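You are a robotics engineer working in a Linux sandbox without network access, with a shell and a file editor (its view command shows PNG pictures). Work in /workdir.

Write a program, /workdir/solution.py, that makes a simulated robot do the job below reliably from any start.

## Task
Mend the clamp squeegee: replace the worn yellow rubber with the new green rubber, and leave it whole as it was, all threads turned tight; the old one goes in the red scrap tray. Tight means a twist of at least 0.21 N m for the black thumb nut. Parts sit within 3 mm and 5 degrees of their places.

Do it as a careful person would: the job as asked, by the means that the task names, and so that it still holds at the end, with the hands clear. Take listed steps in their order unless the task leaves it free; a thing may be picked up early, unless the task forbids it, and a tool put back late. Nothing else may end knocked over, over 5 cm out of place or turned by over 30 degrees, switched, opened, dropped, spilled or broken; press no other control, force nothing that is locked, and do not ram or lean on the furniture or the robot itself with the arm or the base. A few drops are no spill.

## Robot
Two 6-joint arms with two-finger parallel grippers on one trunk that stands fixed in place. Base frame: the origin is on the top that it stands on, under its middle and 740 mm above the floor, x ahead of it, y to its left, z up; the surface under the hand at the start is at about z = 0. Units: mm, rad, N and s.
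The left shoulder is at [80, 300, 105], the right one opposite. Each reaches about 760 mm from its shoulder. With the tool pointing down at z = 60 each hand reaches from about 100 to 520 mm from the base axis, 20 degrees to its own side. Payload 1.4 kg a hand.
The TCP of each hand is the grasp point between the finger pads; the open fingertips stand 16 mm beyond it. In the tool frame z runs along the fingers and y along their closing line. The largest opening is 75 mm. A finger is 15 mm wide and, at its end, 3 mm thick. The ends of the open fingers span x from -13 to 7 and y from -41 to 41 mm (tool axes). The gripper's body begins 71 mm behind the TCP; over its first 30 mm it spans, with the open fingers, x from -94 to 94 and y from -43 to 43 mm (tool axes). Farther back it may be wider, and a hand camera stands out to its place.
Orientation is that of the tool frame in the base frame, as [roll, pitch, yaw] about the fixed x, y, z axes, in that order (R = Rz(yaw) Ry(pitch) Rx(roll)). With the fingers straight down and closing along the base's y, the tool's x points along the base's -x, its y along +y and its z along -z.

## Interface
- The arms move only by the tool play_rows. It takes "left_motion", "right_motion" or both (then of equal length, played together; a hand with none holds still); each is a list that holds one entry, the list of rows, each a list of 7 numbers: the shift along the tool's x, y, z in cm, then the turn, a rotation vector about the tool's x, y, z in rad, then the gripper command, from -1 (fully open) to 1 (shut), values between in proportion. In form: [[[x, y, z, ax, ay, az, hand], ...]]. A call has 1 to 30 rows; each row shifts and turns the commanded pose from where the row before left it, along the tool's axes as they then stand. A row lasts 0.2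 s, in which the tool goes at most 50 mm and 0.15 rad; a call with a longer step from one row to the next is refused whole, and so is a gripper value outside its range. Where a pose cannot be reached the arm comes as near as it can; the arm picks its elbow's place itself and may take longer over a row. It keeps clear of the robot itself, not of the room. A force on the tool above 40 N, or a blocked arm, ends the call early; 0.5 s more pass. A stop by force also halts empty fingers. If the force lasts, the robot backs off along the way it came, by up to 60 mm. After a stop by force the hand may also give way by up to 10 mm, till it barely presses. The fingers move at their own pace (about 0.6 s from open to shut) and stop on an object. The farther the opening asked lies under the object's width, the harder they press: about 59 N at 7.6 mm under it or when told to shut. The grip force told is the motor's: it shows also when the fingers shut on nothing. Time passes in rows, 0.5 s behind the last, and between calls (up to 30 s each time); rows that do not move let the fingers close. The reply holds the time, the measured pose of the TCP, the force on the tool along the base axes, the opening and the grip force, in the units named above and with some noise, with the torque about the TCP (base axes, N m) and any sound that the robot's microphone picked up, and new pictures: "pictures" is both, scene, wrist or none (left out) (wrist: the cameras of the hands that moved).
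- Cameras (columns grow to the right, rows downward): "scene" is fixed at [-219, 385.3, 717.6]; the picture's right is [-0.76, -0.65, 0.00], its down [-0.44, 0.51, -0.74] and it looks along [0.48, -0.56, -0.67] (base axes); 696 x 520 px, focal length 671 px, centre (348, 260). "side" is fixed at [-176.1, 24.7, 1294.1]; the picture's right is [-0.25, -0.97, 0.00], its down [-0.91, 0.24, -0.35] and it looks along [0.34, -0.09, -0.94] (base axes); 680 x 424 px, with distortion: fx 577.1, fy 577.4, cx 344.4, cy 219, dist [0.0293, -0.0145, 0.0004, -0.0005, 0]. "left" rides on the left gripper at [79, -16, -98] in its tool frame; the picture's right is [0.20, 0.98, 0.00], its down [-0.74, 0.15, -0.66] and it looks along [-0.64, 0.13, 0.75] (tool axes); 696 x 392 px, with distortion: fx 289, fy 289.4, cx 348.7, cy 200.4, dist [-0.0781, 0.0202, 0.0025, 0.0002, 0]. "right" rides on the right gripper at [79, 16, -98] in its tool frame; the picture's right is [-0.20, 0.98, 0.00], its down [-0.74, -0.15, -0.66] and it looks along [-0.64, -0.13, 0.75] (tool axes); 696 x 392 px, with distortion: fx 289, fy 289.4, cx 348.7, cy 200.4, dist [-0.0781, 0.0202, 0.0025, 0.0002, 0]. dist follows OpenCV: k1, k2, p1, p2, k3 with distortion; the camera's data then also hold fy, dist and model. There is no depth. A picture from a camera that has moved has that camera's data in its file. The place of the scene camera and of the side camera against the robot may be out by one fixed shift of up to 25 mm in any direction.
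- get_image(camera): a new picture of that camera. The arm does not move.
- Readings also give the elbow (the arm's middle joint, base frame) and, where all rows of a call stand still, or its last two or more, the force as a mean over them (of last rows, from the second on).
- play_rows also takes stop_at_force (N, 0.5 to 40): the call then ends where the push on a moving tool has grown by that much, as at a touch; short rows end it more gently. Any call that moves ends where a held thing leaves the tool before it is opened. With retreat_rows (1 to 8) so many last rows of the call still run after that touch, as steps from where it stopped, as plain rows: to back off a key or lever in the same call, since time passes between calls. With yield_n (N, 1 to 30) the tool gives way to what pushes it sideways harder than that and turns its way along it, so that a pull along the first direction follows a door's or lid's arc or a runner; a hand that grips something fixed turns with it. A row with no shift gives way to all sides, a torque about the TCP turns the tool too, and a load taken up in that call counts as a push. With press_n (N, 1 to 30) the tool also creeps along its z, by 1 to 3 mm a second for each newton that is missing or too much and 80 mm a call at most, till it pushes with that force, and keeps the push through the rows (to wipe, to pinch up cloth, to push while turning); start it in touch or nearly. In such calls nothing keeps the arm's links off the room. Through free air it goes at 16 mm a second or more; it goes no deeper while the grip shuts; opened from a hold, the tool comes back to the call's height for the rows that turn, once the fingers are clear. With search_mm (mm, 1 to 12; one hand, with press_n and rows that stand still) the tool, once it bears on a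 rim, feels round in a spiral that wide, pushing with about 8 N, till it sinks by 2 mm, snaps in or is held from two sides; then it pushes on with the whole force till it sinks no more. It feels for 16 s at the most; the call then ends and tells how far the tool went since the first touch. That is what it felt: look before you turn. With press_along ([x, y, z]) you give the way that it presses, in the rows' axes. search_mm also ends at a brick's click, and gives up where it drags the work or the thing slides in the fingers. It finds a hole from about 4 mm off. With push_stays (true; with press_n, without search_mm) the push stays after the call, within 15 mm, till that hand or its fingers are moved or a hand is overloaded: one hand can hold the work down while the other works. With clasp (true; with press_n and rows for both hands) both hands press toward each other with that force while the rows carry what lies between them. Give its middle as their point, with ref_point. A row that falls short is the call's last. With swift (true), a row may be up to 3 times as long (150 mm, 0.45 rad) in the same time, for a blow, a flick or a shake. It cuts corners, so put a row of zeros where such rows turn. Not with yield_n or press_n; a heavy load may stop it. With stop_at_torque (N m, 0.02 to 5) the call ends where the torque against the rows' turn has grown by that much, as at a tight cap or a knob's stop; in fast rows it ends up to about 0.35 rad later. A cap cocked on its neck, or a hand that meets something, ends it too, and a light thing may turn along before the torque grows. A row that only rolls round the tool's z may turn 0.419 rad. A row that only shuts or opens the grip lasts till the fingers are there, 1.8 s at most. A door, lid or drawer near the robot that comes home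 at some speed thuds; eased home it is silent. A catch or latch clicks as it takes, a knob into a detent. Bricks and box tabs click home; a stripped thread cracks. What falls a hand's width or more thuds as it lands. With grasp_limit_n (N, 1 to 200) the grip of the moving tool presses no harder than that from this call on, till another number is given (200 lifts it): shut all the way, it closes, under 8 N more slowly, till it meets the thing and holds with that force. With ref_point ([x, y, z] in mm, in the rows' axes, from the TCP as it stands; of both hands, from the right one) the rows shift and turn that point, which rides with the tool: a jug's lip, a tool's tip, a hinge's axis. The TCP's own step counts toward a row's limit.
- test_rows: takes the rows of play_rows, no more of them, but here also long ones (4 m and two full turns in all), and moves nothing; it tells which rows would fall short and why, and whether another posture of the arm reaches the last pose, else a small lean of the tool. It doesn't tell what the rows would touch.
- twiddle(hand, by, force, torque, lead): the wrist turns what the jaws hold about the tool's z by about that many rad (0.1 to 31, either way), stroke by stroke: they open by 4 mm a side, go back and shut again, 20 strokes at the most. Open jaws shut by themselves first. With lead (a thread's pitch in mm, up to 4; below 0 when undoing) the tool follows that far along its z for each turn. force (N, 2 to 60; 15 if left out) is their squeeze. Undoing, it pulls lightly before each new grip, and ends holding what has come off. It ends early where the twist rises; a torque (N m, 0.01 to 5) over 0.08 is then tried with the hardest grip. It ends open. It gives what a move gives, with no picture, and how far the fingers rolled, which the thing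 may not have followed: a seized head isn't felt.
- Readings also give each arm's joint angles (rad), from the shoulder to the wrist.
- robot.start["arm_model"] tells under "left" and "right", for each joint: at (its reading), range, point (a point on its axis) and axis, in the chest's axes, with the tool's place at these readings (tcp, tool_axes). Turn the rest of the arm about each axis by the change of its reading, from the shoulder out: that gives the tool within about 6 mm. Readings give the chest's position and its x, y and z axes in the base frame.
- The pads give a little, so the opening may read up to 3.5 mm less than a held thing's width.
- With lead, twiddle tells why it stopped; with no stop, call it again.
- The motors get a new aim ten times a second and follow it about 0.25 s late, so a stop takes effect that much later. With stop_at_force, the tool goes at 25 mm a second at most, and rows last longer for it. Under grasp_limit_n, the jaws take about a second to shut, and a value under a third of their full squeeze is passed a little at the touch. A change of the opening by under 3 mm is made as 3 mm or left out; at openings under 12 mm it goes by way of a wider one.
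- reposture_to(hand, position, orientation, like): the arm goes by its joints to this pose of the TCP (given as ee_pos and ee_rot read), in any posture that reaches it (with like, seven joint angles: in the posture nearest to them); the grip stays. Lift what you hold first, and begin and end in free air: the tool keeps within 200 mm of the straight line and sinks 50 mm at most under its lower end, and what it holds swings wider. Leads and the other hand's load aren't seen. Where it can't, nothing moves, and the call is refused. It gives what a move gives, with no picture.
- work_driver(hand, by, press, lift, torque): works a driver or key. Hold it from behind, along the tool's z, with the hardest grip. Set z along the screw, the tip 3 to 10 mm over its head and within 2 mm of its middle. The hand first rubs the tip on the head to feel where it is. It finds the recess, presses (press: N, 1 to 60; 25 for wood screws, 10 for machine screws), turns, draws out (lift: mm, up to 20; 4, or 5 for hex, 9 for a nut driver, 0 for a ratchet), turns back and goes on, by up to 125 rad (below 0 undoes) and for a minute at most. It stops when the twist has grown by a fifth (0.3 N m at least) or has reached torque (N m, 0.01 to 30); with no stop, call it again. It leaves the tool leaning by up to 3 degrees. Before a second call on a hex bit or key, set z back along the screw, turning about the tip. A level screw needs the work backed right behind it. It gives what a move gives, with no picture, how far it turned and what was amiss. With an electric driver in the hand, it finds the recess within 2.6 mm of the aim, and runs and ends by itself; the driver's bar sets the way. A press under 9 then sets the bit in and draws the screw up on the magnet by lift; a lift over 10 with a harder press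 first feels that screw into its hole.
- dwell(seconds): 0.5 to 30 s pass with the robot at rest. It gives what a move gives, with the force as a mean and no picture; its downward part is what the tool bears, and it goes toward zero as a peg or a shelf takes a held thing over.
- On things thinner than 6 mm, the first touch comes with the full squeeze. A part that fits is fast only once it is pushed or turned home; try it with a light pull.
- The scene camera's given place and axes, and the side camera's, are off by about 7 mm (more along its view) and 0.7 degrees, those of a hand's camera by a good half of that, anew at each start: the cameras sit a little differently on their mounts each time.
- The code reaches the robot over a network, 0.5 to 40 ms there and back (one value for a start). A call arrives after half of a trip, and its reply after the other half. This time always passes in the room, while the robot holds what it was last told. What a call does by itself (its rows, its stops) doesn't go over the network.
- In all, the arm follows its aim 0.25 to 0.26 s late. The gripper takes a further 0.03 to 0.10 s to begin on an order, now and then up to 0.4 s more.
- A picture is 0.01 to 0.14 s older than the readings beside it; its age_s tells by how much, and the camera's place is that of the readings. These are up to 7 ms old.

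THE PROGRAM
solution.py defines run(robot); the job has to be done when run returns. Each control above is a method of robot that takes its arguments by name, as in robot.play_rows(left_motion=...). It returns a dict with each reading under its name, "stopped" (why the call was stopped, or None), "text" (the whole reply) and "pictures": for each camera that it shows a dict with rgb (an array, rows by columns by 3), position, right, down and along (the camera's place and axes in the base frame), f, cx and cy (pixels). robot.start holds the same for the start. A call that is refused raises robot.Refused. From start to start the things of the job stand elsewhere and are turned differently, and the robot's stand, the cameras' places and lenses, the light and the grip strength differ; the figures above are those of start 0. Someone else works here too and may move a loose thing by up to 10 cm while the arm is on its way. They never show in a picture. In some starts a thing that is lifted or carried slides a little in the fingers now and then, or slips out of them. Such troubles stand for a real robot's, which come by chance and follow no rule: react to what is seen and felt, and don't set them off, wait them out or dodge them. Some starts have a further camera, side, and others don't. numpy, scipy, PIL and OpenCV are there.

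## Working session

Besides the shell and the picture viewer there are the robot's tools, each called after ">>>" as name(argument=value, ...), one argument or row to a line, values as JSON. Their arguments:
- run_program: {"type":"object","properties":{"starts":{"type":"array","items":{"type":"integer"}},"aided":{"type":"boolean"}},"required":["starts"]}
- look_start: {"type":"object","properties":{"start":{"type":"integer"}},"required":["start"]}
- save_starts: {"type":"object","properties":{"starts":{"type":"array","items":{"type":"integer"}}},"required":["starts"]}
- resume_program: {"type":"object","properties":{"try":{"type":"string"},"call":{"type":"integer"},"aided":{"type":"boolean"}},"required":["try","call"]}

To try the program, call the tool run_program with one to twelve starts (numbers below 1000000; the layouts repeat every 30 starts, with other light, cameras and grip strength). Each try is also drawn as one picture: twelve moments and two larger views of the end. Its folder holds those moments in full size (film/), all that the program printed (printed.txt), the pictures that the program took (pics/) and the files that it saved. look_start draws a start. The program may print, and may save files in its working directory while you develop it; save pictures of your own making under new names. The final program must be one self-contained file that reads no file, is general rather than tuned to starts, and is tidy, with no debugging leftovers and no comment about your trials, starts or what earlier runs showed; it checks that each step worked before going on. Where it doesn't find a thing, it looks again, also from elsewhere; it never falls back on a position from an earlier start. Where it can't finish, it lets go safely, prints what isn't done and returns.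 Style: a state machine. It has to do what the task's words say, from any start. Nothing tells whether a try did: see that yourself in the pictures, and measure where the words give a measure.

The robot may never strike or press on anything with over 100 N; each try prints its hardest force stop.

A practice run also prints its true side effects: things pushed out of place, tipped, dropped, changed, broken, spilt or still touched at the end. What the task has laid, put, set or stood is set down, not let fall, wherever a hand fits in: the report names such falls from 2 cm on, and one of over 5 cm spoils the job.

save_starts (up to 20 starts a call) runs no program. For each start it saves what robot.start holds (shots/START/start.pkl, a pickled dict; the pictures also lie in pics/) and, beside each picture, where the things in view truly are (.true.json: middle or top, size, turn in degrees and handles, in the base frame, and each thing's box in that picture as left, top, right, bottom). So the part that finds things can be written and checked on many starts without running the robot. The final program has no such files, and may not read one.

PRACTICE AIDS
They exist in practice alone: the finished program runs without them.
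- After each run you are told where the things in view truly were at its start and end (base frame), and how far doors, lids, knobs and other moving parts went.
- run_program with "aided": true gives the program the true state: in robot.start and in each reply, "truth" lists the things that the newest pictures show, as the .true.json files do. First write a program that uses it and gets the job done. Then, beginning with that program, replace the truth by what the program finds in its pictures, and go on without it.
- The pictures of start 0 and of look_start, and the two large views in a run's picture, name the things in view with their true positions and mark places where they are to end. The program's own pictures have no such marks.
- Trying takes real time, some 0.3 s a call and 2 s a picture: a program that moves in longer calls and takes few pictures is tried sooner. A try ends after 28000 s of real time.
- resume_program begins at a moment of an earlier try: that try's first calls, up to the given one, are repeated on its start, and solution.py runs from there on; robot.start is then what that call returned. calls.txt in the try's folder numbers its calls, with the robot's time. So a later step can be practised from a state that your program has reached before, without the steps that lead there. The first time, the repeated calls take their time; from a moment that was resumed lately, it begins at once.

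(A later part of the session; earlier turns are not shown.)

```bash
cd /workdir; awk '$1>640 || /^\[|^NUT|sound|crack/' runs/012_start3/printed.txt | grep -v -e grip_nut -e ' #' -e '^left' -e '^right' -e '^chest' | sed -E 's/ r +\([^|]*\|[^)]* (-?[0-9.]+)\)/ \1/' | cut -c1-170
```

```text
NUT (0.5 59.4 42.7 | 0.0 0.0 -57.8)
NUT (0.5 59.4 42.1 | 0.0 0.0 -57.8)
NUT (-0.6 59.8 41.8 | -0.0 0.0 -57.9)
NUT (-0.6 59.8 41.3 | -0.0 0.0 -57.9)
NUT (-0.6 59.8 40.8 | -0.0 0.0 -57.9)
NUT (-0.8 59.6 40.3 | -0.0 0.0 -57.9)
647 c283 -58.2 d (2.1 -0.5 -0.8 | -0.3 -0.6 -0.0) F [2.1 0.3 0.1] Mz 0.04 w 26.9 51.0  
NUT (-0.8 59.6 39.8 | -0.0 0.0 -57.9)
658 c287 -58.2 d (0.8 -0.4 -0.1 | 0.1 -0.2 -0.0) F [1.  1.7 0.5] Mz 0.04 w 26.4 51.2  
NUT (-0.8 59.6 39.3 | -0.0 0.0 -57.9)
681 c295 -58.3 d (2.4 -0.2 -1.2 | -0.0 -0.5 -0.3) F [0.9 1.2 1.2] Mz -0.03 w 26.4 51.0  
NUT (-0.8 59.7 38.8 | -0.0 0.0 -57.9)
687 c299 122.2 d (-1.3 0.3 -0.7 | -0.1 0.4 -0.1) F [-0.3 -1.8 -0. ] Mz 0.0 w 26.9 51.0  
688 c300 114.1 d (-2.6 -0.3 -0.5 | -0.2 0.5 0.4) F [ 0.8 -0.4 -0.3] Mz 0.04 w 26.9 51.1  
689 c301 104.7 d (-2.4 -0.1 -0.8 | -0.1 0.6 -0.4) F [-1.3 -1.8  0.1] Mz 0.01 w 26.9 51.2  
690 c302 96.7 d (-2.4 -0.3 -0.8 | -0.0 0.6 0.2) F [-0.6 -1.2  0. ] Mz 0.0 w 26.9 51.0  
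691 c303 88.1 d (-2.7 -0.3 -0.8 | 0.1 0.7 0.2) F [ 0.  -1.1  0.7] Mz 0.1 w 26.9 51.0  
692 c304 79.2 d (-2.2 -0.5 -0.8 | 0.0 0.5 -0.1) F [-0.2 -1.1 -0. ] Mz 0.02 w 26.9 50.7  
693 c305 70.7 d (-2.5 -0.5 -0.7 | 0.0 0.4 -0.1) F [ 0.3 -1.   0.2] Mz 0.01 w 26.9 51.1  
694 c306 62.2 d (-2.1 -0.3 -0.5 | -0.2 0.4 0.1) F [ 1.2 -0.8  0.3] Mz 0.04 w 26.9 50.9  
696 c307 53.6 d (-2.3 -1.0 -0.6 | -0.1 0.4 0.1) F [ 0.2 -1.1 -0. ] Mz -0.01 w 26.9 51.1  
697 c308 45.1 d (-2.1 -1.1 -0.8 | -0.0 0.4 0.1) F [-0.5 -1.1  0.2] Mz 0.04 w 26.9 51.1  
698 c309 36.2 d (-1.9 -1.0 -1.1 | -0.1 0.6 -0.2) F [-1.6 -1.6  0.1] Mz 0.01 w 26.9 51.3  
699 c310 27.9 d (-1.5 -1.1 -0.8 | -0.3 0.5 0.1) F [ 0.5 -0.3  1.1] Mz 0.01 w 26.9 50.9  
700 c311 19.0 d (-1.4 -1.4 -0.7 | -0.2 0.2 -0.2) F [1.4 1.7 1.1] Mz 0.09 w 26.9 51.3  
701 c312 10.8 d (-1.3 -0.8 -0.9 | -0.1 0.1 0.2) F [ 1.1 -0.   0.1] Mz 0.02 w 26.9 51.2  
702 c313 2.2 d (-1.1 -1.1 -1.0 | -0.1 0.1 0.2) F [ 0.2  0.2 -0.3] Mz 0.01 w 26.9 50.9  
704 c314 -6.7 d (-0.9 -1.2 -1.0 | -0.1 0.0 -0.1) F [0.7 0.9 0.7] Mz 0.03 w 26.9 51.2  
705 c315 -15.2 d (-0.7 -0.9 -1.0 | -0.0 -0.1 -0.0) F [1.7 1.2 0.6] Mz 0.03 w 26.9 50.7  
706 c316 -23.6 d (-0.7 -0.8 -0.8 | -0.2 0.1 0.2) F [ 0.1 -0.4 -1.8] Mz 0.02 w 26.9 50.6  
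707 c317 -32.4 d (-0.6 -0.7 -1.1 | -0.1 -0.1 -0.0) F [0.1 0.8 0. ] Mz 0.02 w 26.9 51.1  
708 c318 -41.0 d (-0.7 -0.7 -1.1 | -0.0 0.0 -0.0) F [1.3 1.6 0.4] Mz -0.02 w 26.9 51.2  
709 c319 -49.4 d (-0.6 -0.4 -1.0 | -0.2 0.1 0.2) F [0.9 1.4 0.4] Mz 0.03 w 26.9 50.8  
710 c320 -58.3 d (-0.7 -0.4 -0.9 | -0.1 0.1 -0.1) F [1.8 0.9 0.3] Mz 0.03 w 26.9 51.5  
NUT (-0.8 59.7 38.3 | -0.0 0.0 -57.9)
716 c324 122.4 d (0.4 0.1 0.4 | -0.2 0.0 0.1) F [ 0.1 -0.9 -0.3] Mz 0.04 w 26.5 51.4  
717 c325 113.9 d (-1.1 -0.3 0.3 | -0.1 0.0 0.2) F [-0.2  0.3 -0.1] Mz 0.0 w 26.5 50.7  
718 c326 105.1 d (-1.0 -0.6 0.3 | -0.1 0.1 0.0) F [-0.1 -1.4 -0.2] Mz 0.04 w 26.5 51.3  
719 c327 96.5 d (-1.1 -0.7 0.3 | -0.0 0.1 -0.1) F [-0.5 -1.4 -0.2] Mz 0.01 w 26.5 51.2  
720 c328 88.1 d (-0.9 -0.7 0.2 | -0.1 -0.0 0.2) F [ 0.1 -0.7  0. ] Mz 0.05 w 26.5 50.9  
722 c329 79.4 d (-0.6 -0.6 0.3 | 0.1 0.0 0.1) F [-1.6 -1.  -0.3] Mz 0.09 w 26.5 50.6  
723 c330 70.9 d (-0.8 -0.6 0.3 | -0.0 -0.2 0.2) F [ 0.2 -1.7  0.1] Mz 0.06 w 26.5 51.0  
724 c331 62.7 d (-0.4 -0.8 0.3 | 0.0 -0.1 0.6) F [ 0.5 -1.   0. ] Mz 0.07 w 26.5 50.7  
725 c332 54.2 d (-0.6 -0.9 0.4 | 0.0 0.0 0.7) F [-0.8 -0.6  0.4] Mz 0.05 w 26.5 51.1  
726 c333 46.1 d (-0.3 -1.1 0.4 | -0.0 -0.2 1.1) F [-0.4 -1.1 -0.1] Mz 0.14 w 26.5 50.6  
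727 c334 38.1 d (-0.6 -1.4 0.1 | -0.1 -0.0 1.8) F [ 0.1 -0.7  0.2] Mz 0.31 w 26.5 51.2  
728 c335 30.0 d (0.3 -0.9 0.4 | -0.2 -0.2 2.2) F [1.2 0.  1. ] Mz 0.3 w 26.5 50.7  
729 c336 22.0 d (0.3 -1.3 0.4 | -0.2 -0.5 2.8) F [2.3 0.2 0.8] Mz 0.33 w 26.5 50.9  
730 c337 14.3 d (0.2 -1.5 0.2 | -0.2 -0.8 3.7) F [1.5 0.1 0.1] Mz 0.49 w 26.5 51.1  
732 c338 6.2 d (0.4 -1.3 0.2 | -0.1 -0.9 4.2) F [1.8 0.2 0.1] Mz 0.55 w 26.7 50.8  
733 c339 -3.7 d (2.4 -1.1 0.3 | 0.2 -1.3 2.9) F [ 2.2 -0.1  0.4] Mz 0.37 w 26.7 51.2  
734 c340 -13.0 d (3.9 -0.7 0.3 | 0.0 -1.4 2.2) F [ 2.  -0.4  0.4] Mz 0.35 w 26.2 51.2  
735 c341 -19.6 d (5.2 -0.9 0.4 | 0.6 -1.8 4.2) F [ 1.5 -1.1 -0.2] Mz 0.58 w 26.2 51.3  
[([336.0, -47.0, 46.0], -26.0), ([347.0, -167.0, 51.0], -165.0)]
746 c347 130.6 d (-0.3 0.1 -0.4 | 0.1 -0.0 2.0) F [ 0.4 -1.   0.1] Mz 0.25 w 26.4 51.1  
748 c348 129.2 d (-0.7 -1.0 -0.3 | 0.2 0.1 2.9) F [-0.8 -2.2  0.1] Mz 0.5 w 26.4 50.9  
749 c349 127.9 d (-1.0 -1.4 -0.3 | 0.2 0.2 3.8) F [ 0.4 -1.  -0. ] Mz 0.53 w 26.4 50.7  
750 c350 125.9 d (-1.1 -1.6 -0.2 | 0.3 0.3 4.1) F [ 1.  -1.3  0. ] Mz 0.55 w 26.4 50.5  
751 c351 123.7 d (-0.9 -1.9 -0.2 | 0.4 0.4 4.3) F [ 0.8 -1.1 -0.2] Mz 0.63 w 26.4 50.9  
752 c352 121.2 d (-0.6 -2.0 -0.1 | 0.5 0.5 4.0) F [ 1.  -0.8 -0.1] Mz 0.52 w 26.5 50.9  
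753 c353 118.5 d (-0.3 -1.9 -0.1 | 0.5 0.5 3.6) F [ 0.2 -0.9 -0.1] Mz 0.52 w 26.5 51.2  
754 c354 115.8 d (0.3 -1.9 -0.2 | 0.3 0.6 3.3) F [ 0.4 -1.3  0.1] Mz 0.47 w 26.7 50.6  
755 c355 113.8 d (0.7 -1.9 -0.1 | 0.2 0.6 3.5) F [ 0.5 -1.3  0.2] Mz 0.41 w 26.7 51.3  
756 c356 111.3 d (1.1 -1.9 0.0 | 0.1 0.4 3.3) F [ 0.9 -0.9  0.1] Mz 0.43 w 26.9 51.0  
758 c357 109.1 d (1.5 -2.0 -0.1 | -0.1 0.3 3.4) F [ 0.8 -0.1 -0.1] Mz 0.36 w 26.9 50.8  
759 c358 106.2 d (2.1 -2.1 -0.0 | -0.1 0.3 2.8) F [ 0.6 -0.2  0.1] Mz 0.34 w 26.7 50.6  
760 c359 103.9 d (2.2 -2.3 0.0 | -0.1 0.4 2.8) F [0.5 0.1 0.6] Mz 0.31 w 26.5 50.9  
761 c360 101.3 d (2.2 -2.1 0.0 | -0.4 0.3 2.5) F [0.4 0.2 0.2] Mz 0.29 w 26.4 51.1  
762 c361 98.8 d (2.4 -2.2 -0.0 | -0.3 0.0 2.2) F [-0.7 -0.3 -0.1] Mz 0.26 w 26.4 50.8  
763 c362 97.2 d (2.6 -2.2 -0.0 | -0.4 -0.2 2.9) F [0.2 0.4 0.8] Mz 0.26 w 26.2 50.9  
764 c363 94.9 d (2.9 -2.3 0.0 | -0.1 -0.2 3.0) F [-0.2 -0.2  0. ] Mz 0.33 w 26.0 51.0  
765 c364 93.5 d (3.5 -2.4 -0.1 | -0.2 -0.3 3.8) F [1.  0.6 0.6] Mz 0.5 w 26.2 51.2  
767 c365 91.8 d (3.7 -2.4 -0.1 | -0.5 -0.3 4.5) F [ 1.4 -0.6  0.1] Mz 0.54 w 26.2 50.8  
768 c366 89.9 d (3.9 -2.3 -0.1 | -0.4 -0.3 4.9) F [1.  0.2 0.3] Mz 0.62 w 26.2 51.5  
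769 c367 85.4 d (-0.3 -0.7 2.0 | -0.1 0.1 0.4) F [-0.7 -0.5 -0.2] Mz 0.03 w 44.2 0.0  
[([337.0, -46.0, 46.0], -36.0), ([347.0, -166.0, 51.0], -166.0)]
772 c368 r reach_nut/travel (-2.4 -63.2 79.8 | -0.4 -0.0 18.3) d (-0.4 -0.6 -0.2 | -0.3 0.1 -0.3) F [ 0.1  1.2 -0.2] Mz 0.03 w 44.2 0.2  
775 c369 r reach_nut/align (-3.7 -61.3 60.0 | 0.1 0.2 18.8) d (-0.9 0.5 -0.6 | 0.1 0.1 0.1) F [0.8 0.4 0.2] Mz 0.01 w 44.2 0.1  
778 c370 r reach_nut/align (-2.6 -61.0 61.1 | -0.1 -0.2 19.0) d (-0.1 0.3 0.6 | -0.2 -0.2 0.3) F [ 0.7 -0.7 -0.3] Mz 0.0 w 44.2 0.0  
781 c371 r reach_nut/align (-2.4 -61.8 61.4 | 0.1 -0.1 18.7) d (-0.1 -0.3 0.8 | 0.1 -0.1 0.0) F [-1.4  0.7 -0.8] Mz -0.01 w 44.2 0.0  
784 c372 r reach_nut/align (-2.6 -61.7 61.3 | -0.1 -0.0 18.5) d (-0.3 -0.2 0.7 | -0.1 0.0 -0.2) F [ 0.1 -0.1  0.7] Mz 0.0 w 44.2 0.1  
791 c376 -75.9 d (0.8 -0.4 -0.5 | 0.3 0.4 -0.1) F [0.8 0.3 0. ] Mz 0.06 w 26.2 51.2  
NUT (1.0 -60.3 42.0 | 0.0 -0.0 -76.7)
799 c380 -75.6 d (1.2 -0.3 -0.5 | 0.2 -0.0 0.2) F [ 0.4 -0.5  0. ] Mz 0.01 w 26.5 50.9  
NUT (1.0 -60.3 41.5 | 0.0 -0.0 -76.7)
810 c385 -75.4 d (2.9 -0.7 -0.2 | -0.3 -0.5 -0.1) F [-0.3 -1.3  0.1] Mz 0.04 w 26.7 51.1  
NUT (0.4 -59.6 41.2 | 0.0 -0.0 -76.6)
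817 c389 -75.8 d (1.8 -0.7 -0.5 | -0.2 -0.0 -0.1) F [1.  0.8 0.5] Mz 0.0 w 26.4 51.4  
NUT (0.4 -59.6 40.7 | 0.0 -0.0 -76.6)
825 c393 -75.7 d (2.9 -0.6 0.3 | -0.1 -0.5 -0.0) F [-0.4 -1.1  0.8] Mz 0.0 w 26.5 51.0  
NUT (0.4 -59.6 40.1 | 0.0 -0.0 -76.6)
845 c401 -76.0 d (1.6 -0.7 -0.7 | 0.1 -0.1 -0.5) F [ 1.5 -0.6  0.7] Mz 0.02 w 26.9 51.9  
NUT (0.4 -59.6 39.7 | 0.0 -0.0 -76.6)
852 c405 -75.9 d (1.4 -0.8 -0.4 | -0.0 -0.0 -0.2) F [1.4 0.2 0.5] Mz 0.0 w 26.5 51.2  
NUT (0.4 -59.6 39.2 | 0.0 -0.0 -76.6)
863 c409 -75.3 d (1.7 -1.4 -0.9 | -0.2 -0.3 0.4) F [ 0.  -0.5 -0.1] Mz 0.01 w 26.4 50.9  
NUT (0.4 -59.6 38.7 | 0.0 -0.0 -76.6)
877 c414 -75.8 d (2.7 -1.0 -0.0 | -0.1 -0.6 -0.5) F [1.5 0.7 2.5] Mz 0.01 w 26.9 50.7  
NUT (0.0 -59.8 38.2 | 0.0 -0.0 -76.5)
888 c418 -75.5 d (1.3 -1.2 -0.2 | -0.2 -0.6 0.2) F [ 2.4 -0.9  0.9] Mz 0.05 w 26.5 50.6  
NUT (0.0 -59.8 38.0 | 0.0 -0.0 -76.5)
896 c422 22.1 d (5.2 -4.0 -0.5 | -0.2 -0.0 97.7) F [ 0.8  1.2 -0.8] Mz -0.06 w 26.2 51.3 STOP stopped in row 15 (right hand): the torque grew by the amount asked; the com
time_s: 896.2
stopped in row 15 (right hand): the torque grew by the amount asked; the commanded pose is now the measured one
[([337.0, -47.0, 46.0], -36.0), ([347.0, -167.0, 46.0], 12.0)]
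907 c428 112.5 d (-0.6 -0.0 0.3 | 0.1 -0.1 1.2) F [-1.3 -0.8  0.3] Mz 0.09 w 26.4 50.9  
908 c429 110.5 d (-0.5 0.0 0.4 | 0.2 0.0 1.5) F [-1.2 -1.6 -0.3] Mz 0.26 w 26.2 51.2  
909 c430 108.4 d (-0.6 -0.1 0.3 | 0.4 0.1 1.7) F [-0.8 -1.2 -0.1] Mz 0.24 w 26.2 50.0  
910 c431 106.3 d (-0.5 -0.2 0.3 | 0.4 0.2 1.9) F [ 0.4 -0.2  0. ] Mz 0.25 w 26.2 51.1  
912 c432 104.2 d (-0.4 -0.2 0.4 | 0.3 0.2 2.1) F [-0.3 -1.3 -0. ] Mz 0.31 w 26.2 51.0  
913 c433 101.9 d (-0.6 0.2 0.5 | 0.4 0.4 2.1) F [-0.3 -1.9  0.1] Mz 0.37 w 26.2 50.8  
914 c434 99.8 d (-0.7 0.2 0.5 | 0.1 0.5 2.3) F [ 0.5 -1.2  0.3] Mz 0.31 w 26.2 50.9  
915 c435 97.2 d (-0.9 0.2 0.3 | 0.2 0.2 2.0) F [0.6 0.5 2.1] Mz 0.18 w 26.2 51.1  
916 c436 95.7 d (-1.0 -0.0 0.4 | 0.2 0.4 2.8) F [ 0.9 -0.6  0.9] Mz 0.27 w 26.2 51.0  
917 c437 93.0 d (-1.0 -0.1 0.3 | 0.4 0.4 2.4) F [-0.6 -0.6  0.7] Mz 0.26 w 26.2 50.7  
918 c438 91.3 d (-1.0 -0.2 0.3 | 0.3 0.4 2.9) F [-1.6 -1.  -0.3] Mz 0.48 w 26.2 50.8  
919 c439 89.1 d (-1.0 -0.2 0.4 | 0.5 0.7 3.0) F [-1.2 -1.6 -0.1] Mz 0.44 w 26.2 51.4  
920 c440 86.5 d (-1.1 -0.3 0.4 | 0.6 0.6 2.7) F [ 0.3 -0.1  0.7] Mz 0.43 w 26.2 50.9  
922 c441 85.0 d (-1.1 -0.3 0.4 | 0.6 0.7 3.5) F [-0.3 -0.9  0.5] Mz 0.43 w 26.2 50.8  
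923 c442 82.9 d (-1.1 -0.3 0.4 | 0.6 0.6 3.7) F [-0.5 -1.4  0.8] Mz 0.5 w 26.4 50.8  
924 c443 80.5 d (-1.0 -0.6 0.4 | 0.5 0.5 3.6) F [ 0.3 -0.5  0.8] Mz 0.48 w 26.4 51.3  
925 c444 78.4 d (-0.9 -0.7 0.5 | 0.4 0.6 3.8) F [-0.4 -1.5  0.4] Mz 0.53 w 26.4 51.1  
926 c445 76.7 d (-1.1 -0.6 0.5 | 0.3 0.5 4.4) F [ 0.4 -1.4  0.5] Mz 0.56 w 26.4 50.7  
927 c446 74.5 d (-1.0 -0.6 0.4 | 0.3 0.6 4.5) F [-0.3 -1.8  0.5] Mz 0.61 w 26.4 51.0  
928 c447 72.5 d (-1.4 -0.4 0.2 | 0.3 0.7 4.8) F [-0.1 -1.6 -0.2] Mz 0.61 w 26.4 51.4  
929 c448 67.9 d (-2.4 -0.0 0.6 | 0.0 0.6 0.2) F [-0.8 -0.8 -0.3] Mz 0.0 w 44.4 0.1  
[([337.0, -47.0, 46.0], -36.0), ([347.0, -167.0, 46.0], -23.0)]
933 c449 r withdraw/travel (37.5 -195.1 119.4 | 0.2 0.9 -6.4) d (1.9 0.0 -0.3 | 0.1 -0.1 -0.2) F [0.6 0.1 1.1] Mz 0.06 w 44.4 0.1  
```

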